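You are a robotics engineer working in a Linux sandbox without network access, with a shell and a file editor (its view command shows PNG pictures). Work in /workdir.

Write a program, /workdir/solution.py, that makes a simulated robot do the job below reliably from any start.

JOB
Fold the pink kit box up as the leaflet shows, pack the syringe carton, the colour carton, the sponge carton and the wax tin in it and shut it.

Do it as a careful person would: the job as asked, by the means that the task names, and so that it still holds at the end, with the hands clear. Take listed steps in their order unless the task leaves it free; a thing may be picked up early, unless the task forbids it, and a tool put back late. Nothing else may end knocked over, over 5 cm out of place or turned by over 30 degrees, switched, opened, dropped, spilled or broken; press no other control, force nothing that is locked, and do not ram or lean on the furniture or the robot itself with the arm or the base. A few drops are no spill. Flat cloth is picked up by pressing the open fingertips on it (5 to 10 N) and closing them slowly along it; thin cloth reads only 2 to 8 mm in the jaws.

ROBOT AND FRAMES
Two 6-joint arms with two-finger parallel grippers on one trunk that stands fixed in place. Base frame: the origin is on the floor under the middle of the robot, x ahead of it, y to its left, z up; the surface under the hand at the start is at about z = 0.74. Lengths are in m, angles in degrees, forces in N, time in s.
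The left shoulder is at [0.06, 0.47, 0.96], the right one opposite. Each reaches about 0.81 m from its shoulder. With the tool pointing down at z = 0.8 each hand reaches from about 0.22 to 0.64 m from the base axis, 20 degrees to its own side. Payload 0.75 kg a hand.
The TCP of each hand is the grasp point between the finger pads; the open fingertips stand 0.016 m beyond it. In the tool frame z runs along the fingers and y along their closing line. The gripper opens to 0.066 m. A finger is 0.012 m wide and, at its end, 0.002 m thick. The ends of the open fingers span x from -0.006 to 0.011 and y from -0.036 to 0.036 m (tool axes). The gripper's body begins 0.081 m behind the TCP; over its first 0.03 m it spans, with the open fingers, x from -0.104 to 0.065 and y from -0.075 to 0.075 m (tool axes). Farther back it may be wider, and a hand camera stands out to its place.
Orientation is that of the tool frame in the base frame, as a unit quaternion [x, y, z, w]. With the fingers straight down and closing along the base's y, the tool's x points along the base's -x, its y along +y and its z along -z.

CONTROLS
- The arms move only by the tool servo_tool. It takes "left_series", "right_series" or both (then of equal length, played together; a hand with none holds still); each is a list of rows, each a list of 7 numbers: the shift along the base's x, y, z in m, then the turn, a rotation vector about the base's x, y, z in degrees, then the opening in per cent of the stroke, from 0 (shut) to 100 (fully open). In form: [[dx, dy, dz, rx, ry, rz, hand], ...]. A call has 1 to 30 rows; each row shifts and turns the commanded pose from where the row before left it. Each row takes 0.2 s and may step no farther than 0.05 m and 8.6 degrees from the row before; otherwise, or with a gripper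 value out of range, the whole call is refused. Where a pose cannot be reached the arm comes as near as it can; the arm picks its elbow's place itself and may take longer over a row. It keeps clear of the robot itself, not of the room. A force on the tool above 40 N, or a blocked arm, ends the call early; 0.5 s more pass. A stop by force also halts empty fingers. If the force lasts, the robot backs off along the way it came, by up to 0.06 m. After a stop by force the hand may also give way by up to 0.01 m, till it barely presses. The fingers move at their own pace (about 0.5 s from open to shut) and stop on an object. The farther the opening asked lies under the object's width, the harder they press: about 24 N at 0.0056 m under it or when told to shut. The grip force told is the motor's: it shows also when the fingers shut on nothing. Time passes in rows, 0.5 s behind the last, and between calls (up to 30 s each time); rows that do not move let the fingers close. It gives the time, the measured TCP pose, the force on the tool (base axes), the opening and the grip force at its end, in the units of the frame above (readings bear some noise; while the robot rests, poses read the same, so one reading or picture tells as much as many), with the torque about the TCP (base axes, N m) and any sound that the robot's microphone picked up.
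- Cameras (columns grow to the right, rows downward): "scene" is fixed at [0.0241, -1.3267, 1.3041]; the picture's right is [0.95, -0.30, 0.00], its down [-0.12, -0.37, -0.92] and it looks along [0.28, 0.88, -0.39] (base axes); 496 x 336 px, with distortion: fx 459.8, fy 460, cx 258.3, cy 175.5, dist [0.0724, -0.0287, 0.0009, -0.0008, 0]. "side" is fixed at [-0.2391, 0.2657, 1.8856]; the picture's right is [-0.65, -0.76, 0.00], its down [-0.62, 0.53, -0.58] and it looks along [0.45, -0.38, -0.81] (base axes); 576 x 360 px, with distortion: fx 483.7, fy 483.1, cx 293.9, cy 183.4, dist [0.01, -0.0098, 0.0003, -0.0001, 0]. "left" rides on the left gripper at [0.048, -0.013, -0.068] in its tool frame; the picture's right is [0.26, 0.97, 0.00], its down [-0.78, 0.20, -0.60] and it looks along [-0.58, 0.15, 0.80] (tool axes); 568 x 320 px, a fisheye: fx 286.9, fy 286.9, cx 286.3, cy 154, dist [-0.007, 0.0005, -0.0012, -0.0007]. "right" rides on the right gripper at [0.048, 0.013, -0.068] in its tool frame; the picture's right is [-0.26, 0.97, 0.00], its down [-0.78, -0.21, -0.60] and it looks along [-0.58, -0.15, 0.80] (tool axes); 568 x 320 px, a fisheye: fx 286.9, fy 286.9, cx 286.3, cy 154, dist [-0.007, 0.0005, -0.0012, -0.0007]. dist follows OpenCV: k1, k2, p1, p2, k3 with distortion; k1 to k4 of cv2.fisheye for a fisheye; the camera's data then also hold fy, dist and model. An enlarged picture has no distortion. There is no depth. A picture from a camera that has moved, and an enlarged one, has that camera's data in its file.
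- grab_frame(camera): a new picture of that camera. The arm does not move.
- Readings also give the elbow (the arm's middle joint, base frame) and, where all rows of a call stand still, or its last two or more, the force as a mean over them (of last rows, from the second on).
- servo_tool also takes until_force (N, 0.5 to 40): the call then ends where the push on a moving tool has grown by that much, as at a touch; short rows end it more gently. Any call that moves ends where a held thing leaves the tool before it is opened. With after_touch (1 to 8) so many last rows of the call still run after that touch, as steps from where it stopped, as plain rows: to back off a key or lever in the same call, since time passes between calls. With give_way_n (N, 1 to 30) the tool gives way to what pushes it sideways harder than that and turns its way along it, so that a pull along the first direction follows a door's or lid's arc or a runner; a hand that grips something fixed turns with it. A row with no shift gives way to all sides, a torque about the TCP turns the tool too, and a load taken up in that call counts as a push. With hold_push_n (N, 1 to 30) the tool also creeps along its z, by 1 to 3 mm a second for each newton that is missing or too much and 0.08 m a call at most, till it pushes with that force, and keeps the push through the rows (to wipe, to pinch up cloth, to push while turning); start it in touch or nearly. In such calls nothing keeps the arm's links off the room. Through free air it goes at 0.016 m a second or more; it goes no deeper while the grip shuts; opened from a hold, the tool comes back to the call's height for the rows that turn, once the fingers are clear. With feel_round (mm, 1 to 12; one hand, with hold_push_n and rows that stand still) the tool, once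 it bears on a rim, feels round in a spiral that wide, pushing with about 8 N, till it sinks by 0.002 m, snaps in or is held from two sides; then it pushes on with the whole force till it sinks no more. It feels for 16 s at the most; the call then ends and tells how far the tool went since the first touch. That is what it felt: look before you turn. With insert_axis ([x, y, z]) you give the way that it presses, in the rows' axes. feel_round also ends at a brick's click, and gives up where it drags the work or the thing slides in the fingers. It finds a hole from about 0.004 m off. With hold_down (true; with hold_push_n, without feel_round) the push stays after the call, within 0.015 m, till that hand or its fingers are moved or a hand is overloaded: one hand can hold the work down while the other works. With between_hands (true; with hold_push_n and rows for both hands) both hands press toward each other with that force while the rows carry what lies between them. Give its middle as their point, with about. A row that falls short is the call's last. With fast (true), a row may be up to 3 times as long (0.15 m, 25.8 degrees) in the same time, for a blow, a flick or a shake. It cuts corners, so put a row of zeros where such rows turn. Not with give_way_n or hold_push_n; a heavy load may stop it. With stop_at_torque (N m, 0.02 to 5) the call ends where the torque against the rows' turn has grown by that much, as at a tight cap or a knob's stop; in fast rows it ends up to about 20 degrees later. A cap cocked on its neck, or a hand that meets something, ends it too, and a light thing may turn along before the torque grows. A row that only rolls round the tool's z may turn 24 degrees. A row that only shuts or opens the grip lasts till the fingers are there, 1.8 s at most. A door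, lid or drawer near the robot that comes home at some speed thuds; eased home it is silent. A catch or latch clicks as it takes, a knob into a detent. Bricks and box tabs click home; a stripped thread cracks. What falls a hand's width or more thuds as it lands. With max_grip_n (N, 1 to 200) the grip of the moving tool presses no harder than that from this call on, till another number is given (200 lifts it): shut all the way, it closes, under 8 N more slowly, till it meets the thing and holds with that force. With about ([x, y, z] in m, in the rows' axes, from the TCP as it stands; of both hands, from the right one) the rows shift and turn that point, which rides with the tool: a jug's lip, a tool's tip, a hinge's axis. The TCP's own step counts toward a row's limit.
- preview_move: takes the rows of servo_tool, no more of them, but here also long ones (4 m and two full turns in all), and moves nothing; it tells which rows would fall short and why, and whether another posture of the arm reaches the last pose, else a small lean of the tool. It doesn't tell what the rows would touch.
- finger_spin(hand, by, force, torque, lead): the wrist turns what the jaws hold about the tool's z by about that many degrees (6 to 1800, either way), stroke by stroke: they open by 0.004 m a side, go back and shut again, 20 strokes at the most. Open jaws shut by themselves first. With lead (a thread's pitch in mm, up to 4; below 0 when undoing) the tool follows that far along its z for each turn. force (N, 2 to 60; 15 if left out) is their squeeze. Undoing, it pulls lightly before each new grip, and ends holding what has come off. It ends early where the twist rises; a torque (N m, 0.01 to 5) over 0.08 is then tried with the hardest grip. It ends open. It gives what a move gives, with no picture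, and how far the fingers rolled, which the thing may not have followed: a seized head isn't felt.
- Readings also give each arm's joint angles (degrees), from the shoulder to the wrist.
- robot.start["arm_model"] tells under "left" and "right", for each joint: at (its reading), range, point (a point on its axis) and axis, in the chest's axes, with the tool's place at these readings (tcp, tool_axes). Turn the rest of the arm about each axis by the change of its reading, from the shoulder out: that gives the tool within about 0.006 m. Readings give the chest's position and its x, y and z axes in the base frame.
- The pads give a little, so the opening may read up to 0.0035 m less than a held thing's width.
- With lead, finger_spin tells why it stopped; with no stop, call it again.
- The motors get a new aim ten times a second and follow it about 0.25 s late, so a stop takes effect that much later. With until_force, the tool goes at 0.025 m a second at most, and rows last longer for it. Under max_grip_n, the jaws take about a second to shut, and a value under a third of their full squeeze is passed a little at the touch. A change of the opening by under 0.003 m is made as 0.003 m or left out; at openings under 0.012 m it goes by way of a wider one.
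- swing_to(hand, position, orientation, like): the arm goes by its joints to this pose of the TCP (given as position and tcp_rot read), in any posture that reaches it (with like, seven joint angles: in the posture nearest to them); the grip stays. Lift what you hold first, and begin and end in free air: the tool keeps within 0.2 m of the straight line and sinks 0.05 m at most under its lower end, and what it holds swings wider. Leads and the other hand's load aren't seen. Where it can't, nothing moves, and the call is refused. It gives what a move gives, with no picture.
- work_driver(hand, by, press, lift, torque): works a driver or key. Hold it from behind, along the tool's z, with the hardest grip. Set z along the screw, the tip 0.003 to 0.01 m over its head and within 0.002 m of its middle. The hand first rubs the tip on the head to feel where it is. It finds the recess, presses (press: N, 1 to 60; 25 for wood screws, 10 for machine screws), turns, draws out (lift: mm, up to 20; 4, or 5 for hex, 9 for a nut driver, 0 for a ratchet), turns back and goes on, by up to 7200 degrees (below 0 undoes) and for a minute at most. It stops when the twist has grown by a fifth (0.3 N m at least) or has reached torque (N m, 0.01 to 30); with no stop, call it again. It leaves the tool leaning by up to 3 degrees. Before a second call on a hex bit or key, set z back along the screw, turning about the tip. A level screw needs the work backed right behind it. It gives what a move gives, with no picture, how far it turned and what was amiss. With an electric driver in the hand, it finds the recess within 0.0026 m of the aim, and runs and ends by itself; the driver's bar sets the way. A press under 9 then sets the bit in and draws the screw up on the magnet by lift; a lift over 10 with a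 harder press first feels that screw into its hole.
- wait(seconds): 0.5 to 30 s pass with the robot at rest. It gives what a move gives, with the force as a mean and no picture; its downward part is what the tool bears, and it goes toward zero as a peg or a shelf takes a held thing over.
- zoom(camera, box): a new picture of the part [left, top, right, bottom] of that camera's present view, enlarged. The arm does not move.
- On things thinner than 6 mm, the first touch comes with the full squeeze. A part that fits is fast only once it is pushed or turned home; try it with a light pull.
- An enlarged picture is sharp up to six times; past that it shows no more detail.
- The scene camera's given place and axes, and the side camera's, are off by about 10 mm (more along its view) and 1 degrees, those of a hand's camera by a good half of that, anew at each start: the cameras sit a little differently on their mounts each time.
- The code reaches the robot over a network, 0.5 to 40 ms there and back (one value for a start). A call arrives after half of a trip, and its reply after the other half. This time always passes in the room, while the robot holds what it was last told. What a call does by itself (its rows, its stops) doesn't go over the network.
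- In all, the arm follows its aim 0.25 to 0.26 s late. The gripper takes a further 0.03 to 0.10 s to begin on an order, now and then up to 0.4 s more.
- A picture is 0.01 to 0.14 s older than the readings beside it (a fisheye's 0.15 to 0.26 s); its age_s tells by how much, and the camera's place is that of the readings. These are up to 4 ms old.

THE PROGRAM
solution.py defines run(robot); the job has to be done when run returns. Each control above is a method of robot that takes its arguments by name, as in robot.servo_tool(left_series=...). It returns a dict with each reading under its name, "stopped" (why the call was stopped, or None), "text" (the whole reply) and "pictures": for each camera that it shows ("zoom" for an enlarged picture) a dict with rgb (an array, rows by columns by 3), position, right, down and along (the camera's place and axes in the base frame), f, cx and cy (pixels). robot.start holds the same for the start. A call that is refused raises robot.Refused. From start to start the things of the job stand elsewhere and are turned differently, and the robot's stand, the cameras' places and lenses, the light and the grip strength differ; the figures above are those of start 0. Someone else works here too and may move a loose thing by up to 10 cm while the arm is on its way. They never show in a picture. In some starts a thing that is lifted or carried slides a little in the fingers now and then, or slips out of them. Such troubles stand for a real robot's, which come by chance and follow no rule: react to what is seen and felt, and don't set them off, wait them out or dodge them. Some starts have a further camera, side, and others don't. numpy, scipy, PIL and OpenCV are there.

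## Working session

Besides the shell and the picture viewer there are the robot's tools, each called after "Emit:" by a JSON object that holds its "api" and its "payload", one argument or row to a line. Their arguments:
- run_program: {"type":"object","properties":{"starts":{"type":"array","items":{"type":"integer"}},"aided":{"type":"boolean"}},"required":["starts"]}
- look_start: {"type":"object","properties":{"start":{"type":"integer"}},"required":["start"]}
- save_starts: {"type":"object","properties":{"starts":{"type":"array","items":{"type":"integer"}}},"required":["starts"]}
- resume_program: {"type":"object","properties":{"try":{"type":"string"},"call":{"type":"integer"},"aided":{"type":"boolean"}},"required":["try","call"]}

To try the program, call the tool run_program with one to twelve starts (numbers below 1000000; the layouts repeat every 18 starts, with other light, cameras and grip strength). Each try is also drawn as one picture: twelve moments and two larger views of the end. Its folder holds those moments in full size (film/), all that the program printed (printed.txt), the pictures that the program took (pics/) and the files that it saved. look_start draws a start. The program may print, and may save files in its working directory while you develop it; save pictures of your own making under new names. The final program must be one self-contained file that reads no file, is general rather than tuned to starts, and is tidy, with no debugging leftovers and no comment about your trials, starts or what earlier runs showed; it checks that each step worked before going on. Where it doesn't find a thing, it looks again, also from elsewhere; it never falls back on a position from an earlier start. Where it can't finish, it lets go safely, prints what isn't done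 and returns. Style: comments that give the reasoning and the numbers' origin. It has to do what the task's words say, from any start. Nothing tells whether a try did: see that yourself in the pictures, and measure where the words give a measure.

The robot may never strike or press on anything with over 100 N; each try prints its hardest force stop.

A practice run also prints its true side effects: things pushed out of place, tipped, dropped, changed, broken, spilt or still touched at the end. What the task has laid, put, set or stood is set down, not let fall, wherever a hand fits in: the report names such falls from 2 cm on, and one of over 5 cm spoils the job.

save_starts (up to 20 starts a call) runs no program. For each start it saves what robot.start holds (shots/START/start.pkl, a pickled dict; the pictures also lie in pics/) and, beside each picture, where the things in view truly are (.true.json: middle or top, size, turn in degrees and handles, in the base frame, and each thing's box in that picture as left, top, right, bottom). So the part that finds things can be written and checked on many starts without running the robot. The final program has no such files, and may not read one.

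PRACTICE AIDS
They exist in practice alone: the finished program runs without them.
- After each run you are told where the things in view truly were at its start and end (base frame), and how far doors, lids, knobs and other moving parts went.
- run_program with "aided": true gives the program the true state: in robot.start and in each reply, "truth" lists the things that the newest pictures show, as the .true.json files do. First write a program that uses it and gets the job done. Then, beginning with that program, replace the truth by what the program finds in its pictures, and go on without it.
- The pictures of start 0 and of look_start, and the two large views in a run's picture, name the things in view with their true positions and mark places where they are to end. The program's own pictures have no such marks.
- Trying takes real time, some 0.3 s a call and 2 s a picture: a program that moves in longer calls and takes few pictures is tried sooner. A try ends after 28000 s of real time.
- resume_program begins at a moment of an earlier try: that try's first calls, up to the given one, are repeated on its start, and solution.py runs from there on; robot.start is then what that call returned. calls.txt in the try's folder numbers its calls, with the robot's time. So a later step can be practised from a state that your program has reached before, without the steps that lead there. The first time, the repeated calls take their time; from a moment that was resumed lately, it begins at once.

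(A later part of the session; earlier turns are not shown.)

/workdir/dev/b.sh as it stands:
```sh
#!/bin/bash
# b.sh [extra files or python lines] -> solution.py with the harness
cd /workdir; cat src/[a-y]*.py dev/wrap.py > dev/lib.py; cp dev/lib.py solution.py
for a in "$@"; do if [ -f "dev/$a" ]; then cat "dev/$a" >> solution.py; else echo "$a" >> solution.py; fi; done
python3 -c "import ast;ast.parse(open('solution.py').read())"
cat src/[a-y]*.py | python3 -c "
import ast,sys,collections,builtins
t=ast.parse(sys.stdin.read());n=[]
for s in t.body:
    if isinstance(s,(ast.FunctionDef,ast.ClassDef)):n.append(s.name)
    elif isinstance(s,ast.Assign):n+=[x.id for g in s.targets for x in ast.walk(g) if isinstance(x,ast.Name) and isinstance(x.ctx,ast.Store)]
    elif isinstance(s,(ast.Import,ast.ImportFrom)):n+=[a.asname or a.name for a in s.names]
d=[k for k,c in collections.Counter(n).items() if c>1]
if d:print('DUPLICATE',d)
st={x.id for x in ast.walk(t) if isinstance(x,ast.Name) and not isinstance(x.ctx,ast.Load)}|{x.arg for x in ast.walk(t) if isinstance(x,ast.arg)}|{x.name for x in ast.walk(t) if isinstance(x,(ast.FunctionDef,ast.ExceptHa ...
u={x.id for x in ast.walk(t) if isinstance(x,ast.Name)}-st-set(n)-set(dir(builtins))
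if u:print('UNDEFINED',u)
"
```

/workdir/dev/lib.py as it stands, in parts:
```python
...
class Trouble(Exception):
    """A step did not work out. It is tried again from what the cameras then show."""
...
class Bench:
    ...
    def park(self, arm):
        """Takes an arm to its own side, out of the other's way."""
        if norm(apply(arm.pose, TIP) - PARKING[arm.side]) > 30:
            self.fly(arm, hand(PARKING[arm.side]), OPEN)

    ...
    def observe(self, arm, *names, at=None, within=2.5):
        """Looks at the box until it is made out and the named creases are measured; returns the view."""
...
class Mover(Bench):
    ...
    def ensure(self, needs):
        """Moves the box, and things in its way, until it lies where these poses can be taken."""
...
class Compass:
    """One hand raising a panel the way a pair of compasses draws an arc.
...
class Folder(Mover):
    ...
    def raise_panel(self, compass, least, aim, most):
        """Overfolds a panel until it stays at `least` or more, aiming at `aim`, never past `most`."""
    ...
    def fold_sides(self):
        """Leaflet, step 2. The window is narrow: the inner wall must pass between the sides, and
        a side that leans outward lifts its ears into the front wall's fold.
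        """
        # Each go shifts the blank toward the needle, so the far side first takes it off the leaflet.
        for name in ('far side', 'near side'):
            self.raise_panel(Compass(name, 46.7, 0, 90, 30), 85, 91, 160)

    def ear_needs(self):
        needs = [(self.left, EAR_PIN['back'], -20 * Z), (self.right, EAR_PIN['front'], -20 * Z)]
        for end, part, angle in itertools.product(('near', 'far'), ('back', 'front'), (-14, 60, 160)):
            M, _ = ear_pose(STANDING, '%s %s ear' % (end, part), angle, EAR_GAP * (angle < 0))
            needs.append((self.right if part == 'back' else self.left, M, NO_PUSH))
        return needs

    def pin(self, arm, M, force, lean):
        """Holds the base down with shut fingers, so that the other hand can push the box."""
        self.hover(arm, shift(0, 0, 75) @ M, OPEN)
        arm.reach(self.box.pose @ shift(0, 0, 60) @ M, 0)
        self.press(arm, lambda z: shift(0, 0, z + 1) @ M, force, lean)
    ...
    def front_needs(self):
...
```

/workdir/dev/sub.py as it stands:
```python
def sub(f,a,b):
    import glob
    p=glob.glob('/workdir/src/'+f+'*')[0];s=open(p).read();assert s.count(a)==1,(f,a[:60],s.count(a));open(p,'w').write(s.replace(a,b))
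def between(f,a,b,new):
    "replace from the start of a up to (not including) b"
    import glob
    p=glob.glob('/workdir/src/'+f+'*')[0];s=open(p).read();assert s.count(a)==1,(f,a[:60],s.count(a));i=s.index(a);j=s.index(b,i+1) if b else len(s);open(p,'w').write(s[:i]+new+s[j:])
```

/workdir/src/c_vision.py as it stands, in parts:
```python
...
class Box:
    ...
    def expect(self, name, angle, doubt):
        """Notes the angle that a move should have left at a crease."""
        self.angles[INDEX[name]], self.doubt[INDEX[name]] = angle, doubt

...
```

```bash
cd /workdir; cat dev/wrap.py; cat dev/o.sh; ls runs | tail -20
```

```text
# ---- development harness (not part of the final program)
import pickle, sys, time, traceback, io
TRUE = {n: ('pink kit box ' + n.replace('far', 'left').replace('near', 'right').replace('wing', 'lid wing').replace('flap', 'lid flap')) for n in NAMES}
class Spy:
    def __init__(s, robot):
        s.robot = robot; s.start = robot.start; s.Refused = robot.Refused; s.n = 0; s.truth = {}; s.fresh = {}
        s.out = open('out.txt', 'w'); s.data = open('data.pkl', 'wb'); s.note(robot.start); s.leaf = None
        s.watch = False
    def note(s, r):
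        if r.get('pictures') and 'truth' in r:
            s.fresh = {t['name']: t for t in r['truth']}; s.truth.update(s.fresh)
    def p(s, *a): print(s.n, *a, file=s.out, flush=True)
    def __getattr__(s, name):
        def f(**kw):
            r = getattr(s.robot, name)(**kw); s.n += 1; s.note(r)
            extra = [k[:40] + ':' + str(v)[:150] for k, v in r.items() if not k.startswith(('left_', 'right_', 'chest', 'text', 'truth', 'pictures', 'stopped', 'time_s', 'taken')) and 'joints allow' not in k and 'stops so far' not in k and 'ush' not in k]
            if name != 'preview_move' and (r.get('stopped') or extra): s.p('  !', name, (r.get('stopped') or '')[:110], *extra)
            if name == 'servo_tool' and s.watch and s.n % 4 == 0:
                s.note(s.robot.grab_frame(camera='scene')); s.n += 1
            t = s.truth.get('box leaflet')
            if t and (t['centre'], t['yaw']) != s.leaf:
                if s.leaf: s.p('LEAFLET', t['centre'], t['yaw'], [f.name for f in traceback.extract_stack()[-7:-2]], r.get('right_position'), r.get('left_position'))
                s.leaf = (t['centre'], t['yaw'])
            return r
        return f
class Pk(pickle.Pickler):
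    def persistent_id(s, o):
        if isinstance(o, type) and o.__module__ == View.__module__ and o.__name__ in globals(): return o.__name__
        if isinstance(o, Spy): return 'SPY'
class Un(pickle.Unpickler):
    def persistent_load(s, n): return globals().get(n)
def _vget(s): return {k: v for k, v in s.__dict__.items() if k not in ('smooth', 'pink', 'blind')}
def _vset(s, d): s.__dict__.update(d)
View.__getstate__ = _vget; View.__setstate__ = _vset
Rig.__getstate__ = lambda s: {**s.__dict__, 'readings': {k: v for k, v in s.readings.items() if k not in ('pictures', 'truth')}}
def record(kind, *o): Pk(SPY.data).dump((kind, SPY.n, *o)); SPY.data.flush()
def records(path):
    f = open(path, 'rb')
    while f.peek(1): yield Un(f).load()
def P(*a): SPY and SPY.p(*a)
def r1(x): return np.round(x, 1)
def true_pose(truth):
    b = truth.get('pink kit box')
    return None if b is None else planar(b['centre'][0] * 1000, b['centre'][1] * 1000, b['yaw'] - 180)
def xyy(M): return r1([M[0, 3], M[1, 3], heading(M[:, 0])])
def short(n): return ''.join(w[0] for w in n.split()) if ' ' in n else n
def draw(view, pose, angles):
    im = view.rgb[..., ::-1].copy(); C = inv(view.pose) @ pose
    _, Q, _, _ = pink_edges(angles, inv(C)[:3, 3]); px = view.project(apply(C, Q))
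    for a in px[~view.hidden(px)]: cv2.circle(im, (int(round(a[0])), int(round(a[1]))), 0, (0, 255, 0), -1)
    return im
_fit = Fit.__init__
def fit_init(s, *a, **k): _fit(s, *a, **k); Box.fit = s
Fit.__init__ = fit_init
_update = Box.update
def update(s, view):
    before = (s.pose.copy(), s.angles.copy(), s.doubt.copy()); ok = _update(s, view); T = SPY.fresh
    record('update', view, before, T)
    bad = []
    for i, n in enumerate(NAMES):
        t = T.get(TRUE[n], {}).get('now')
        if i and (before[2][i] > 4 or (t is not None and abs(t - s.angles[i]) > 2.5)): bad.append('%s=%.0f(%s)%s' % (short(n), s.angles[i], '-' if t is None else '%.0f' % t, '?%.0f' % s.doubt[i] if s.doubt[i] > 3 else ''))
    B = true_pose(T); e = None if B is None else xyy(inv(B) @ s.pose)
    if bad or not ok or VERBOSE or (e is not None and abs(e).max() > 3): P('   see', view.arm.side[0], 'ok' if ok else 'FAIL', '%d/%.2f' % (s.fit.found.sum(), s.fit.share), np.round(xyy(s.pose)).astype(int), 'err', e, *bad)
    return ok
Box.update = update
def logged(cls, name, fmt):
    old = getattr(cls, name)
    def f(s, *a, **k):
        r = old(s, *a, **k)
        try: t = fmt(s, r, *a, **k)
        except Exception as e: t = 'logerr %r' % e
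        if t: P(name, t)
        return r
    f.__name__ = name; setattr(cls, name, f)
def ri(x): return np.round(x).astype(int)
def _item_err(it):
    t = SPY.fresh.get(it.name)
    return '?' if t is None else r1([it.pose[0, 3] - t['centre'][0] * 1000, it.pose[1, 3] - t['centre'][1] * 1000, 0 if it.round else wrap(heading(it.pose[:, 0]) - t['yaw'], 180)])
logged(Mover, 'pick', lambda s, r, arm, it, g, w, *a: '%s %s %s at %s err %s lean %.0f w %.1f G %.1f' % (it.name[:3], arm.side[0], r, ri(xyy(it.pose)), _item_err(it), np.degrees(np.arccos(-g[2, 2])), arm.width, arm.reading('grip_force')))
logged(Mover, 'rake', lambda s, r, it: '%s to %s' % (it.name[:3], ri(xyy(it.pose))))
logged(Mover, 'bring', lambda s, r, t, h: '%s' % ri(xyy(t)))
logged(Packer, 'watched_pose', lambda s, r: 'none' if r is None else '%s' % xyy(r))
logged(Mover, 'haul', lambda s, r, *a: '' if r else 'LOST')
logged(Mover, 'best_place', lambda s, r, needs, *a: '%s room %.0f' % (ri(xyy(r)), s.room_at(r, needs)))
logged(Mover, 'carry', lambda s, r, *t: ri(xyy(s.box.pose)).tolist())
logged(Mover, 'drag', lambda s, r, *t: ri(xyy(s.box.pose)).tolist())
logged(Folder, 'draw_arc', lambda s, r, arm, c, end, *a: '%s %.0f to %s' % (short(c.name), s.box[c.name], r and round(r)))
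logged(Folder, 'sweep_ear', lambda s, r, arm, n, end: '%s to %.0f' % (short(n), end))
logged(Bench, 'survey', lambda s, r: 'box %s err %s leaflet %s n=%d' % (ri(xyy(s.box.pose)), xyy(inv(true_pose(SPY.truth)) @ s.box.pose) if SPY.truth else '', ri(xyy(s.rig.leaflet.pose)), len(s.calibration.sightings)))
_sight = Bench.sight
def sight(s, item, views, worst, stances=None):
    if len(views) == 1: record('sight', views[0], item.name, s.box.pose, s.box.angles.copy(), SPY.fresh)
    ok = _sight(s, item, views, worst, stances)
    if stances: t = SPY.fresh.get(item.name, {}); P('stance', item.name[:3], ok, 'h=%.0f' % stances[0][:, 2].max(), ri(xyy(item.pose)), 'err', _item_err(item), 'true tilt', t.get('tilt'), t.get('centre')); record('stance', views, item.name, s.box.pose, s.box.angles.copy(), SPY.fresh)
    return ok
Bench.sight = sight
_work = Mover.work
def work(s, arm, *a, **k):
    r = _work(s, arm, *a, **k); R = s.box.pose[:3, :3]
    line = '  w %s tip %s miss %s F %s w %.1f G %.0f' % (arm.side[0], ri(apply(inv(s.box.pose) @ arm.pose, TIP + Y * arm.finger * arm.width / 2)), ri(arm.miss @ R), ri(arm.reading('wrist_force') @ R), arm.width, arm.reading('grip_force'))
    name = sys._getframe(1).f_code.co_name
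    P(line, name if name not in TRACE else trace(*TRACE[name]))
    return r
Mover.work = work
def trace(*names):
    SPY.truth = {}
    for c in TRCAM:
        if c in SPY.start['pictures'] or RESUME:
            try: SPY.grab_frame(camera=c)
            except Exception: pass
        if all(TRUE[n] in SPY.truth for n in names): break
    return ' '.join('%s=%s' % (short(n), round(SPY.truth[TRUE[n]]['now']) if TRUE[n] in SPY.truth else '-') for n in names)
_withdraw = Job.withdraw
def withdraw(s):
    if sys.exc_info()[1] is not None:
        tb = traceback.extract_tb(sys.exc_info()[2]); P('TROUBLE', repr(sys.exc_info()[1])[:150], '<'.join(f.name for f in tb[::-1] if f.name not in ('f', 'work'))[:120])
        Pk(open('t%d.pkl' % SPY.n, 'wb')).dump((s, SPY.n, SPY.truth, STEP))
    return _withdraw(s)
Job.withdraw = withdraw
RECOVER = True; STEP = 0
TRCAM = ('side', 'scene', 'left'); SPY = None; PRE = None; TRACE = {}; VERBOSE = False; RESUME = None; LAST = 99; EXTRA = None
def run(robot):
    global SPY, STEP
    np.set_printoptions(suppress=True); SPY = Spy(robot); first = 0
    if RESUME:
        job, SPY.n, SPY.truth, first = Un(open(RESUME, 'rb')).load()
        old = {it.name: it for it in job.items}; job.items = kit_items()
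        for it in job.items: it.pose = old[it.name].pose; it.packed = getattr(old[it.name], 'packed', False); it.fallen = getattr(old[it.name], 'fallen', False); len(getattr(old[it.name], 'stances', [0])) > 1 and (it.fell((0, 0)), it.__dict__.update(pose=old[it.name].pose, fallen=old[it.name].fallen))
        job.box.__dict__.setdefault('locked', np.zeros(len(NAMES), bool)); job.__dict__.setdefault('carried', None)
        if PRE: PRE(job)
    else: job = Job(SPY)
    try:
        for k, (step, _, creases) in enumerate(job.steps()):
            if k < first or k > LAST: continue
            if k > first or not RESUME:
                if k: Pk(open('s%d.pkl' % k, 'wb')).dump((job, SPY.n, SPY.truth, k))
            STEP = k; P('STEP', k, step.__name__, 't=%.0f' % job.rig.readings['time_s'], 'cpu=%.0f' % time.process_time())
            if not RECOVER: step()
            elif not job.attempt(step, creases): raise Trouble('GAVE UP')
        Pk(open('s%d.pkl' % (min(k, LAST) + 1), 'wb')).dump((job, SPY.n, SPY.truth, min(k, LAST) + 1)); P('END t=%.0f' % job.rig.readings['time_s'], 'cpu=%.0f' % time.process_time())
        if EXTRA: EXTRA(job)
        if LAST > 8: job.withdraw(); P('FINAL', *['%s=%.0f' % (short(n), SPY.truth[TRUE[n]]['now']) for n in NAMES[1:] if TRUE[n] in SPY.truth])
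    except Exception:
        P('EXC', traceback.format_exc()[-700:]); Pk(open('sx.pkl', 'wb')).dump((job, SPY.n, SPY.truth, k))
#!/bin/bash
# o.sh [grep pattern] [width] [run] : out.txt of the newest run call; U=n keeps only n lines of each kind
n=${3:-$(ls /workdir/runs | tail -1 | cut -c1-3)}
for d in /workdir/runs/${n}*; do echo "== $(basename $d)"; sed -e 's/  */ /g' -e 's/\[ /[/g' -e 's/\. / /g' -e 's/\.\]/]/g' $d/out.txt | grep -E -v "${V:-^[0-9]+ w }" | grep -E "${1:-.}" | awk -v u=${U:-9999} '{k=$0; gsub(/[-0-9.]+/,"",k); if(++c[k]<=u)print}' | cut -c1-${2:-170}; done
093_start70
093_start71
093_start72
093_start85
094_start200
094_start201
094_start202
094_start203
094_start204
094_start205
094_start206
094_start207
094_start208
094_start209
094_start210
094_start211
095_start200
095_start201
095_start204
095_start211
```

```bash
cd /workdir; sed -n 140,413p src/g_mover.py
```

```text
        """Moves the hand that holds an item. Tells whether it still holds it."""
        arm, item, _, width, _ = self.carried
        arm.slipped_at = apply(poses[0], TIP)
        arm.reach(poses, within=1.5, step=step, turn=5)
        if abs(arm.width - width + 1) > 7:
            item.fell(arm.slipped_at)
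            self.let_go(arm, OPEN)
        return self.carried is not None

    def hold_over(self, target, height):
        """Takes the held item over a place, with its underside at a height. Tells if it is held."""
        arm, _, grasp, _, _ = self.carried
        over = [shift(0, 0, height + apply(grasp, TIP)[2] - apply(P, TIP)[2]) @ P for P in (arm.goal, target @ grasp)]
        return self.haul(over[:1], 10) and self.haul(over[1:], 15)

    def bring(self, target, height):
        """Carries the held item at a height, and sets it down at the target."""
        arm, item, grasp, width, _ = self.carried
        if self.hold_over(target, height) and self.haul([shift(0, 0, 9) @ target @ grasp], 8):
            arm.move([target @ grasp] * 3, step=3)
            item.pose, item.fallen = planar(*target[:2, 3], heading(target[:, 0])), False
            self.let_go(arm, min(width + 10, OPEN))

    def rake(self, item):
        """Draws an item 35 mm under the shut fingertips, to where it is easier to take.

        One that leans on a wall slides down flat on the way, and one on its edge is laid over.
        """
        turns = heading(item.pose[:, 0]) + (np.array([90, 270]) if item.standing else np.arange(0, 360, 20))
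        item.pose = planar(*item.pose[:2, 3], heading(item.pose[:, 0]))
        middle, ways = item.pose[:3, 3], np.c_[35 * unit(turns), 0 * turns]
        ends = frame(p=ways) @ item.pose
        G, widths, _ = self.grasps(item)
        rim = apply(ends[:, None], item.rim)
        room = np.max([self.grasp_room(arm, item, ends[:, None] @ G, widths) for arm in self.rig.arms], (0, 2))
        way = ways[np.argmax(np.minimum(room, 5) + np.minimum(self.box.clearance(middle + ways), 60)
                             + 0.3 * np.minimum(self.clear_of_others(item, rim), 5)
                             - 1000 * (self.table.room(rim).min(-1) < 5))]
        for lean, arm, yaw in itertools.product((0, 20, 40, 55), self.rig.arms, (0, 45, -45, 90, -90)):
            M = hand(middle, yaw, lean, heading(SHOULDER[arm.side] - middle))
            if arm.room(frame(p=np.array([20 * Z, 90 * Z, way + 20 * Z])) @ M).min() > 0:
                break
        else:
            raise Trouble('neither arm reaches the %s' % item.name)
        self.park(self.other(arm))
        self.fly(arm, shift(0, 0, 85) @ M, 0, within=2)
        drawn = 0
        for _ in range(45):
            # The aim stays a little under the tips, so they sink until they bear with some 7 N.
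            height = apply(arm.pose, TIP)[2]
            arm.move([frame(p=way * drawn / 7 + (height - 1.5) * Z) @ M] * 3, push=-4 * Z)
            drawn += drawn > 0 or apply(arm.pose, TIP)[2] > height - 0.7
            if drawn > 7 or height < 13:
                break
        self.lift_off(arm)
        item.pose = frame(p=way * min(drawn / 7, 1)) @ item.pose

    def lies_packed(self, item):
        """Whether it was set down in its slot, or at least lies in the box where no hand can get at it.

        The limits allow for the 4 mm by which a sighting errs.
        """
        M = inv(self.box.pose) @ item.pose
        u, v, _ = apply(M, item.rim).T
        inside = self.box.locked.any() and abs(u).max() < 95 and v.min() > -81 and v.max() < 74
        if item.fallen or item.standing or not inside:
            return False
        turn = 0 if item.round else wrap(heading(M[:, 0]) - item.slot[2] + item.grips[0] - 90, 180)
        in_slot = norm(M[:2, 3] - item.slot[:2]) < 11 and abs(turn) < 15
        return in_slot or not any(self.best_grasp(arm, item) for arm in self.rig.arms)

    def stow(self, item, keep_free):
        """Gets an item out of the areas given, to where the left hand can take it for packing."""
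        def done():
            item.packed = self.lies_packed(item)
            away = min(beyond_area(area, M, apply(item.pose, item.rim)) for area, M in keep_free)
            ready = away > -4 and not item.fallen and not item.standing
            return item.packed or ready and self.best_grasp(self.left, item, True)

        misses = rakes = 0
        if not done():
            self.find(item)
        for _ in range(10):
            if done():
                return
            grasps = [(arm, grasp) for arm in self.rig.arms if (grasp := self.best_grasp(arm, item))]
            if not grasps or misses == 2 or item.standing:
                self.rake(item)
                misses, rakes = 0, rakes + 1
                item.fallen &= rakes < 4  # it is flat by now, but too closely hemmed in to be lifted
            else:
                for arm, grasp in grasps:
                    spot = self.free_spot(arm, item, *grasp, keep_free)
                    if spot is not None and (item.fallen or norm(untwist(inv(spot) @ item.pose)) > 15):
                        break
                else:
                    break
                misses = 0 if self.pick(arm, item, *grasp) else misses + 1
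                if not misses:
                    self.bring(spot, 32 + (self.box.top if self.box.top > 10 else 0))
            self.find(item)
        if not done():
            raise Trouble('the %s could not be put out of the way' % item.name)

    def make_way(self, area, poses):
        """Stows every loose thing that lies in the area round any of these poses of the box."""
        keep_free = [(area, M) for M in poses] + [(WORK_AREA if self.box['wall top'] < 70 else BOX_AREA, self.site)]
        for item in sorted(self.items, key=lambda item: norm(item.pose[:3, 3] - SHOULDER['left'])):
            if not item.packed:
                self.stow(item, keep_free)

    # ---- the box

    def work(self, arm, poses, opening=None, push=None, **options):
        """Arm.move with poses and force in the box frame."""
        B = self.box.pose
        return arm.move(B @ np.asarray(poses), opening, None if push is None else B[:3, :3] @ push, **options)

    def hover(self, arm, M, opening):
        """Goes to a pose of the box frame and looks; if the box has been moved, goes after it."""
        for _ in range(3):
            before = self.box.pose
            self.fly(arm, before @ M, opening)
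            if not self.box.update(arm.look()):
                self.observe(arm)
                if norm(untwist(inv(before) @ self.box.pose)) < 4:
                    return self.fly(arm, self.box.pose @ M, opening)
            elif norm(untwist(inv(before) @ self.box.pose)) < 8:
                return None
            if arm.room(self.box.pose @ M) < 0:
                break
        raise Trouble('the box is not where it was')

    def press(self, arm, pose_at, force, lean=0, sideways=NO_PUSH):
        """Sets the fingertips down on flat card, pose_at(height of the tips), and keeps them pressed.

        The aim first goes as far under the card as the soft arm needs for that force; the robot's
        own control, which pushes along the fingers, then only has to trim it.
        """
        arm.reach(self.box.pose @ pose_at(8), within=1.5)
        self.work(arm, [pose_at(z) for z in (5.5, CARD, CARD, CARD, CARD)], push=sideways - (force - 1) * Z)
        self.work(arm, [pose_at(CARD)] * 4, **holding(force, lean))

    def unload(self, arm):
        """Takes the force off until the tips have just left the card."""
        M, pressed = arm.goal, apply(arm.pose, TIP)[2]
        for rise in range(2, 16, 3):
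            arm.move([shift(0, 0, rise) @ M] * 3, push=NO_PUSH)
            if apply(arm.pose, TIP)[2] > pressed + 0.7:
                break
        arm.trust = 0

    def release(self, arm):
        """Opens the jaws about the fingertip that bears the load. Opened under load, they would
        drive that tip into the card, where it sticks fast.
        """
        self.unload(arm)
        was, clear = arm.width, shift(0, 0, 3) @ arm.goal
        arm.move([clear] * 2)
        widths = np.linspace(was, OPEN, int((OPEN - was) / 5) + 2)[1:]
        arm.move([clear @ shift(0, -arm.finger * (w - was) / 2, 0) for w in widths], widths, max_grip_n=200)
        arm.finger = 0

    def lift_off(self, arm, height=70):
        """Takes the force off before moving away: a pressed tip would drag the card along."""
        self.unload(arm)
        arm.finger = 0
        arm.reach(shift(0, 0, height) @ arm.pose)

    def room_at(self, B, needs):
        """The least room, with the box at pose(s) B, for it and for (arm, pose, force) in its frame.

        A need without an arm is a pose to which the box itself may slide during the work.
        """
        def corners(pose):
            return apply(pose[..., None, :, :], self.box.corners)

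        # The rim may overhang the table's edge, but not the parts that get pressed on.
        pressed = apply(B[..., None, :, :], grid([-75, 75], [-200, 70], [0]).reshape(-1, 3))
        spare = [corners(B)[..., 0].min(-1) - 110, self.table.room(pressed).min(-1) - 5]
        for arm, M, push in needs + [(None, np.eye(4), NO_PUSH)]:
            spare.append(arm.room(B @ M, B[..., :3, :3] @ push) if arm
                         else self.rig.leaflet.distance(corners(B @ M)).min(-1) - 10)
        return np.min(spare, 0)

    def best_place(self, needs, near, yaws=tuple(range(-20, 21, 4))):
        """The box's pose with the most room, up to 18 mm, and of those the nearest to a given one."""
        places = grid(np.arange(280, 480, 10), np.arange(-300, 100, 10), yaws).reshape(-1, 3)
        B = planar(*places.T)
        room = self.room_at(B, needs)
        way = norm((places - (*near[:2, 3], heading(near[:, 0]))) * (1, 1, 4), axis=1)
        k = np.argmax(np.minimum(room, 18) + 10 * np.minimum(room - 1, 0) - 0.08 * way)
        if room[k] < -8:
            raise Trouble('there is no place for the box at which the arms can do the next step')
        return B[k]

    def ensure(self, needs):
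        """Moves the box, and things in its way, until it lies where these poses can be taken."""
        area = WORK_AREA if self.box['wall top'] < 70 else BOX_AREA
        for attempt in range(6):
            box, room = self.box, self.room_at(self.box.pose, needs)
            target = box.pose if room > 0 else self.best_place(needs, between(box.pose, self.site, 4)[2])
            # The margins in Arm.room leave a few mm in hand, for where no place is much better.
            if room > min(self.room_at(target, needs) - 4, 0 if attempt < 3 else -5):
                return self.make_way(area, [box.pose])
            hold, move = self._best_hold(self._side_holds(), target), self.carry
            if not hold:
                # Dragging cannot turn the box. If that is needed, it brings a side within reach.
                level = planar(*target[:2, 3], heading(box.pose[:, 0]))
                with suppress(Trouble):
                    level = self.best_place(needs, box.pose, [heading(box.pose[:, 0])])
                hold, move = self._best_hold(self._flat_holds(), level), self.drag
            if not hold:
                raise Trouble('neither arm can move the box')
            self.make_way(area, between(box.pose, hold[-1], 5))
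            self.park(self.other(hold[0]))
            riders = [(item, inv(box.pose) @ item.pose) for item in self.items if item.packed]
            move(*hold)
            for item, M in riders:
                item.pose = box.pose @ M
        raise Trouble('the box could not be moved to where the arms can work on it')

    def _side_holds(self):
        """(cost, arm, pose, force) for taking a raised side by its faces, 20 mm below its top."""
        box = self.box
        return [(abs(v) / 8, arm, hand(box.points(name, (s * 118, v, CARD / 2)), yaw, s * (90 - box[name])), NO_PUSH)
                for name, s in (('near side', -1), ('far side', 1)) if box[name] > 65
                for arm, v, yaw in itertools.product(self.rig.arms, (0, -40, 40), (90, -90))]

    def _flat_holds(self):
        """The same for pressing two fingertips on bare, flat card."""
        places = (-160,) if any(item.packed for item in self.items) else (-60, 0, -150, 60)
        return [(abs(v + 60) / 10 + lean / 5, arm, hand((0, v, 0), 0, lean, 180), -14 * Z)
                for arm in self.rig.arms for v in places for lean in (0, 25) if v < 60 or self.box.top < 30]

    def _best_hold(self, holds, target):
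        """The arm and pose with room for the longest part of the way, and where that part ends."""
        way = between(self.box.pose, target, 7)
        rooms = np.array([np.minimum.accumulate(arm.room(way @ M, push)) for _, arm, M, push in holds])
        if not holds or rooms[:, 1].max() <= 0:
            return None
        k = np.argmax(100 * (rooms > 0).sum(1) + np.clip(rooms[:, -1], 0, 15) - [hold[0] for hold in holds])
        return holds[k][1], holds[k][2], way[(rooms[k] > 0).sum() - 1]

    def drag(self, arm, M, target):
        """Slides the box under two pressed fingertips: card grips them better than the table."""
        self.hover(arm, shift(0, 0, 70) @ M, OPEN)
        self.press(arm, lambda z: shift(0, 0, z) @ M, 13)
        way = (target @ M - self.box.pose @ M)[:3, 3]
        arm.move([arm.goal] * 2, push=6 * way / (norm(way) + 1e-9) - 14 * Z)
        arm.move(target @ shift(0, 0, CARD) @ M, step=5, **holding(12))
        self.lift_off(arm)
        self.box.pose = target
        self.observe(arm)

    def carry(self, arm, M, target):
        """Slides and turns the box by a raised side."""
        self.hover(arm, M @ shift(0, 0, -70), OPEN)
        arm.reach(self.box.pose @ M @ shift(0, 0, -30), 36)
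        arm.reach(self.box.pose @ M, within=2, step=12)
        arm.grip(0, 16, rows=7)
        arm.reach(between(self.box.pose, target, 3)[1:] @ shift(0, 0, 2) @ M, step=10, turn=3)
        arm.reach(target @ M, within=2)
        self.box.pose = target
        arm.grip(30, rows=3)
        arm.reach(target @ M @ shift(0, 0, -50), step=15)
        self.observe(arm)


def holding(force, lean=0):
    """Options under which the robot keeps a downward force, also after the call."""
    return {'hold_push_n': float(force * np.cos(np.radians(lean))), 'hold_down': True}
```

```bash
cd /workdir; sed -e 's/  */ /g' runs/095_start200/out.txt | grep -v -E '^[0-9]+ w ' | sed -n 1,90p | cut -c1-190
```

```text
0 STEP 0 survey t=0 cpu=0
51 survey box [ 342 -170 30] err [-2. -2.1 -0.2] leaflet [ 598 -221 80] n=15
51 STEP 1 clear_the_table t=99 cpu=9
51 best_place [390 -30 4] room 20
58 pick spo l True at [306 181 41] err [ 4.4 -4.2 0.3] lean 0 w 39.1 G 8.1
70 bring [272 216 0]
82 pick wax l True at [335 83 31] err [ 3.2 -4.4 0. ] lean 0 w 47.1 G 5.8
91 bring [284 300 0]
103 pick syr l True at [520 43 -5] err [ 1.3 -5.1 -1.1] lean 30 w 29.3 G 7.0
113 bring [392 360 0]
115 STEP 2 fold_sides t=220 cpu=23
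115 best_place [ 350 -100 8] room 21
115 best_place [310 -90 30] room 16
128 drag [309, -96, 31]
154 draw_arc fs 0 to 38
156 see r ok 225/0.88 [306 -97 30] err [-1.5 -2.4 -0.6] fs=16(19)?8
158 see r ok 121/0.85 [306 -96 30] err [-1. -1.3 -0.5] fs=18(19)?6
160 see r ok 94/0.82 [305 -95 30] err [-1.5 -0.2 -0.6] fs=18(19)?5
173 draw_arc fs 18 to 71
175 see r ok 224/0.88 [ 299 -103 31] err [-1.4 -2.5 -0.8] fs=33(30)?10
177 see r ok 104/0.82 [ 298 -101 31] err [-1.1 -0.2 -0.6] fs=32(30)?9
180 see r ok 168/0.75 [ 298 -100 31] err [-0.8 0.2 -0.6] fs=32(30)?9
182 see r ok 227/0.92 [ 297 -102 31] err [-2.7 -1.1 -0.7] fs=32(30)?8
184 see r ok 87/0.81 [ 298 -101 31] err [-1.5 0. -0.8] fs=31(30)?3
199 draw_arc fs 31 to 95
201 see r ok 223/0.90 [ 281 -116 32] err [-1.8 -3. -0.8] fs=45(42)?9
203 see r FAIL 39/0.29 [ 281 -116 32] err [-1.8 -3. -0.8] fs=45(42)?9
206 see r ok 168/0.80 [ 280 -112 32] err [-1.2 0.2 -0.8] fs=43(42)?3
206 best_place [330 -80 8] room 21
206 best_place [300 -90 32] room 13
219 drag [299, -91, 32]
235 draw_arc fs 43 to 109
237 see r ok 192/0.89 [ 276 -107 32] err [-1. -2. -0.6] fs=50(50)?4
237 best_place [330 -80 8] room 21
237 best_place [300 -90 32] room 12
250 drag [297, -90, 32]
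268 draw_arc fs 49 to 152
270 see r ok 151/0.76 [ 283 -104 31] err [ 6. -3.3 -2.3] fs=81(73)?3 ffe=-10(0)?17 fbe=-8(0)?10 ns=5(0)?10
272 see r ok 69/0.58 [282 -74 33] err [21.4 22.4 0. ] fs=84(73) ffe=-5(0)?13 fbe=-5(0)?8 ns=5(0)?10
275 see r ok 163/0.82 [286 -94 31] err [13.5 3.4 -2.1] bw=8(0)?5 lid=-9(-)?6 fs=85(73) ffe=-5(0)?13 fbe=-4(0)?8 fw=-0(0)?22 ns=12(0)?6
275 best_place [400 -70 -4] room 20
278 see r ok 79/0.58 [288 -95 33] err [14.6 1. -0.4] bw=8(0)?5 lid=-9(0)?6 fs=89(73) ffe=-1(0)?8 fbe=-4(0)?8 fw=-0(0)?22 ns=12(0)?9
290 see r ok 186/0.85 [403 -69 -5] err [ 2.5 -1.9 -1.2] bw=5(-0)?4 lid=-6(-)?4 fs=88(73) ffe=-1(0)?8 fbe=-2(0)?6 fw=-0(-)?22 ns=12(0)?9
290 carry [403, -69, -5]
292 see r ok 132/0.86 [400 -70 -4] err [-1.1 -2.9 -0.4] bw=5(-0)?4 lid=-6(-)?4 fs=88(73) ffe=-1(0)?8 fbe=-2(-)?6 fw=-0(-)?22 ns=4(0)?5
292 draw_arc ns 4 to None
294 see r ok 127/0.84 [400 -69 -4] err [-1. -1.7 -0.5] bw=5(-0)?4 lid=-6(-0)?4 fs=88(73) ffe=-1(-)?8 fbe=-2(-)?6 fw=-0(-)?22 ns=1(0)?4
314 draw_arc ns 1 to 42
316 see r ok 312/0.91 [402 -70 -4] err [-2.3 -2.5 -0.5] bw=3(-0) lid=-4(0) fs=86(73) ffe=-1(-)?8 fbe=-1(-)?5 fw=-6(-)?15 ns=18(18)
318 see r ok 126/0.83 [403 -70 -5] err [-1.6 -1.9 -0.6] bw=3(-0) lid=-4(0) fs=86(73) ffe=-1(-)?8 fbe=-1(-)?5 fw=-6(-)?15
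333 draw_arc ns 18 to 71
335 see r ok 307/0.91 [414 -70 -6] err [-1.3 -3. -0.9] lid=-3(-0) fs=85(73) ffe=-1(-)?7 fbe=-1(-)?5 fw=-6(-)?11 ns=33(33)
337 see r ok 134/0.87 [414 -70 -6] err [-1.2 -3.6 -0.9] fs=85(73) ffe=-1(-)?7 fbe=-1(0)?5 fw=-6(-)?11
352 draw_arc ns 33 to 98
354 see r ok 294/0.92 [435 -74 -8] err [-0.4 -3.8 -1.1] fs=84(73) ffe=-1(-)?7 fbe=-0(-)?4 fw=-6(-)?10 ns=52(52)
356 see r ok 141/0.88 [435 -74 -8] err [-0.9 -4.3 -0.9] fs=84(73) ffe=-1(-0)?7 fbe=-0(-)?4 fw=-6(-)?10
368 draw_arc ns 52 to 152
370 see r ok 397/0.94 [467 -80 -11] err [ 0.2 -3.3 -0.6] fs=83(73) ffe=-2(-)?6 fbe=-0(-)?4 fw=-6(-)?9 ns=81(82) nfe=-2(-1) nbe=-1(-1)
370 best_place [400 -70 -4] room 20
372 see r ok 236/0.91 [466 -79 -10] err [-0.5 -1.7 -0.3] fs=82(73) ffe=-2(-)?6 fw=-6(-)?9
384 see r ok 225/0.90 [402 -72 -4] err [-0.1 -1.9 -1.2] fs=82(73) ffe=-2(-0)?6 fw=-6(-)?9
384 carry [402, -72, -4]
386 see r ok 123/0.85 [400 -72 -4] err [-1.7 -2.3 -1.1] fs=82(73) ffe=-2(-0)?6 fw=-6(-)?9
398 draw_arc ns 81 to 152
400 see r ok 374/0.93 [438 -79 -7] err [-0.9 -3.5 -1.1] fs=81(72) ffe=-2(-)?6 fw=-6(-)?8 ns=83(84) nfe=-2(-0) nbe=-1(-0)
402 see r ok 125/0.86 [437 -77 -7] err [-1.8 -1.1 -0.9] fs=81(72) ffe=-2(-0)?6 fw=-6(-)?8
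414 draw_arc ns 83 to 160
416 see r ok 403/0.93 [472 -88 -11] err [ 0.2 -3.6 -0.9] fs=80(72) ffe=-1(-)?5 fw=-6(-)?7 ns=86(88) nfe=-12(-11) nbe=-11(-11)
416 STEP 3 fold_ears t=1125 cpu=59
416 best_place [390 -30 4] room 20
426 pick col l True at [520 182 169] err [ 4. -4.4 -0.6] lean 0 w 41.0 G 7.6
438 bring [368 276 90]
443 see r ok 259/0.92 [471 -88 -10] err [-0.2 -3.8 -0.5] fs=80(72) ffe=-1(-)?5 fw=-6(-)?8
452 see r ok 235/0.89 [391 -28 4] err [-1.5 -3.4 -0.9] fs=79(72) ffe=-1(-0)?5 fw=-6(-)?7
452 carry [391, -28, 4]
455 see l ok 127/0.86 [393 -29 4] err [ 0.8 -4.4 -1.1] fs=79(72) ffe=-0(-0)?4 fw=-5(-)?6
463 see r ok 469/0.94 [392 -29 4] err [-0.9 -4.3 -1. ] fs=79(72) fw=-3(-)?5
465 see r ok 126/0.86 [391 -29 4] err [-1.3 -4.1 -0.8] fs=79(72) fw=-3(-)?5
473 sweep_ear nbe to 154
475 see r ok 308/0.87 [391 -28 4] err [-1.3 -3.4 -0.8] fs=78(72) fw=-3(-)?4 nbe=94(92)
477 see r ok 203/0.91 [391 -29 4] err [-1.2 -3.5 -0.8] fs=76(72) fw=-3(-)?4
479 see r ok 190/0.84 [392 -27 4] err [ 0.1 -2.3 -1.3] fs=75(72)
489 sweep_ear fbe to 154
491 see r ok 205/0.90 [391 -28 4] err [-0.8 -3.3 -0.6] fs=74(69) fbe=95(93)
496 see r ok 144/0.87 [390 -26 4] err [-1.2 -2.1 -0.7] fs=73(69)
503 see l ok 458/0.94 [393 -28 4] err [ 1.8 -4.1 -0.6] fs=73(69)
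505 see l ok 191/0.85 [394 -28 4] err [ 2.2 -4.4 -0.7] fs=73(69)
513 sweep_ear nfe to 145
515 see l ok 322/0.90 [392 -28 5] err [ 1.1 -4.2 -0.4] fs=73(69) nfe=86(85)
517 see l ok 156/0.87 [393 -27 4] err [ 1.6 -3.2 -0.7] fs=72(69)
```

```bash
cd /workdir/dev; cat > /tmp/e.py <<'EOF'
from sub import *
sub('h_', '''        # Each go shifts the blank toward the needle, so the far side first takes it off the leaflet.
        for name in ('far side', 'near side'):
            self.raise_panel(Compass(name, 46.7, 0, 90, 30), 85, 91, 160)
''', '''        # Each go shifts the blank toward the needle, so the far side first takes it off the leaflet.
        box, sides = self.box, ('far side', 'near side')
        for _ in range(3):
            for name in sides:
                self.raise_panel(Compass(name, 46.7, 0, 90, 30), 85, 91, 160)
            # A shift of the blank can pass for a steeper side, so both are measured again at rest.
            self.ensure(self.ear_needs() + self.front_needs())
            self.park(self.left)
            for name in sides:
                box.expect(name, box[name], 8)
                self.observe(self.right, name)
            if min(box[name] for name in sides) > 81:
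                return
        raise Trouble('the sides do not stay up')
''')
EOF
PYTHONPATH=.:$PYTHONPATH python3 /tmp/e.py; awk 'length>120' ../src/*.py; ./b.sh "LAST=5"; sed -n 1,308p ../src/c_vision.py | grep -n "class Box" ; sed -n '/^class Box/,/^class Calib/p' ../src/c_vision.py | head -120
```

```text
225:class Box:
class Box:
    """What is known of the box: its pose on the table and its creases' angles, with their doubts."""

    def __init__(self):
        self.pose = None
        self.angles = np.zeros(len(NAMES))
        self.doubt = np.full(len(NAMES), 0.3)
        self.locked = np.zeros(len(NAMES), bool)

    def __getitem__(self, name):
        return self.angles[INDEX[name]]

    def expect(self, name, angle, doubt):
        """Notes the angle that a move should have left at a crease."""
        self.angles[INDEX[name]], self.doubt[INDEX[name]] = angle, doubt

    def lock_front(self):
        """With the tabs in their slots, the front holds itself, its ears and the sides square."""
        self.locked = CARRIES[INDEX['front wall']] | [n.endswith(('side', 'front ear')) for n in NAMES]
        self.angles[self.locked] = 90

    def points(self, name, P):
        """Where points of the flat blank's panel are now, in the box frame."""
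        return apply(panel_frames(self.angles)[INDEX[name]], P)

    @property
    def corners(self):
        """All corners of all panels as they stand, in the box frame."""
        return np.concatenate([apply(M, P) for M, P in zip(panel_frames(self.angles), CORNERS)])

    @property
    def top(self):
        return self.corners[:, 2].max() + CARD

    def clearance(self, P):
        """How far points in the world are from the card that stands up; flat card is no obstacle."""
        rim, P = apply(panel_frames(self.angles)[RIM_PANEL], RIM_POINT), apply(inv(self.pose), P)
        raised = np.r_[rim[rim[:, 2] > 7, :2], [(1e4, 0)]]
        return np.maximum(cKDTree(raised).query(P[..., :2])[0] - CARD, P[..., 2] - self.top)

    def update(self, view):
        """Corrects the pose and the angles by a picture. Tells whether the box was made out."""
        angles, doubt = self.angles.copy(), np.where(self.locked, 0, np.hypot(self.doubt, 0.3))
        loose = doubt > 4
        buried = self.locked & ['ear' in name for name in NAMES]
        skip = CARRIES[loose].any(0) | buried
        # The box may have slid; the height and tilts only take up the camera's small errors.
        sigma = np.r_[8, 8, 0.7, 0.25, 0.25, 2.5, np.clip(doubt, 0.3 + 0.02 * abs(angles) * ~self.locked, 4)]
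        fit = Fit(view, self.pose, angles, sigma, skip)
        if fit.share < 0.7:
            again = Fit(view, search_box([view], angles, self.pose, 120, 30), angles, sigma, skip)
            if again.share > fit.share + 0.1:
                fit = again
        searched, vague = self.locked.copy(), np.zeros(len(NAMES))
        for _ in range(2):
            # A panel whose edges are not where they should be is looked for as well.
            lost = (CARRIES @ fit.expected > 9) & (CARRIES @ (fit.found - 0.25 * fit.expected) < 0) & ~searched
            doubt[lost], sigma[6:][lost] = 16, 4
            angles, unknown = fit.angles.copy(), (loose | lost) & ~searched
            if not unknown.any():
                break
            for i in np.flatnonzero(unknown):
                unknown[i], searched[i] = False, True
                turns = np.arange(-3 * doubt[i], 3 * doubt[i] + 1, 2)
                scores = scan_crease(view, fit.pose, angles, i, self.angles[i] + turns,
                                     CARRIES[unknown].any(0) | buried)
                scores -= (turns / doubt[i]) ** 2
                angles[i] = self.angles[i] + turns[scores.argmax()]
                # Seen square on, a panel looks the same over a wide range; a clear peak is 12 wide.
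                if not (CARRIES[i] & unknown).any():
                    vague[i] = max(0, np.ptp(turns[scores > scores.max() - 10]) - 12) / 2
            fit = Fit(view, fit.pose, angles, np.r_[2, 2, sigma[2:5], 0.7, sigma[6:]], buried)
        if fit.share < 0.55:
            return False
        self.pose = planar(*fit.pose[:2, 3], heading(fit.pose[:, 0]))
        # The points of an edge share their errors, so a fit is three times less sure than it seems.
        noise = vague + 3 * fit.sigma[6:] / np.sqrt(np.maximum(1 - (fit.sigma / sigma)[6:] ** 2, 1e-6))
        surplus = fit.found - 0.5 * fit.expected
        agrees = (CARRIES @ surplus > 0) | (surplus > 5)
        gain = agrees * doubt ** 2 / (doubt ** 2 + noise ** 2)
        self.angles += gain * (fit.angles - self.angles)
        missing = searched & ~agrees & (CARRIES @ fit.expected > 9)
        self.doubt = np.where(missing, np.minimum(1.4 * doubt, 30), doubt * np.sqrt(1 - gain))
        return True
```

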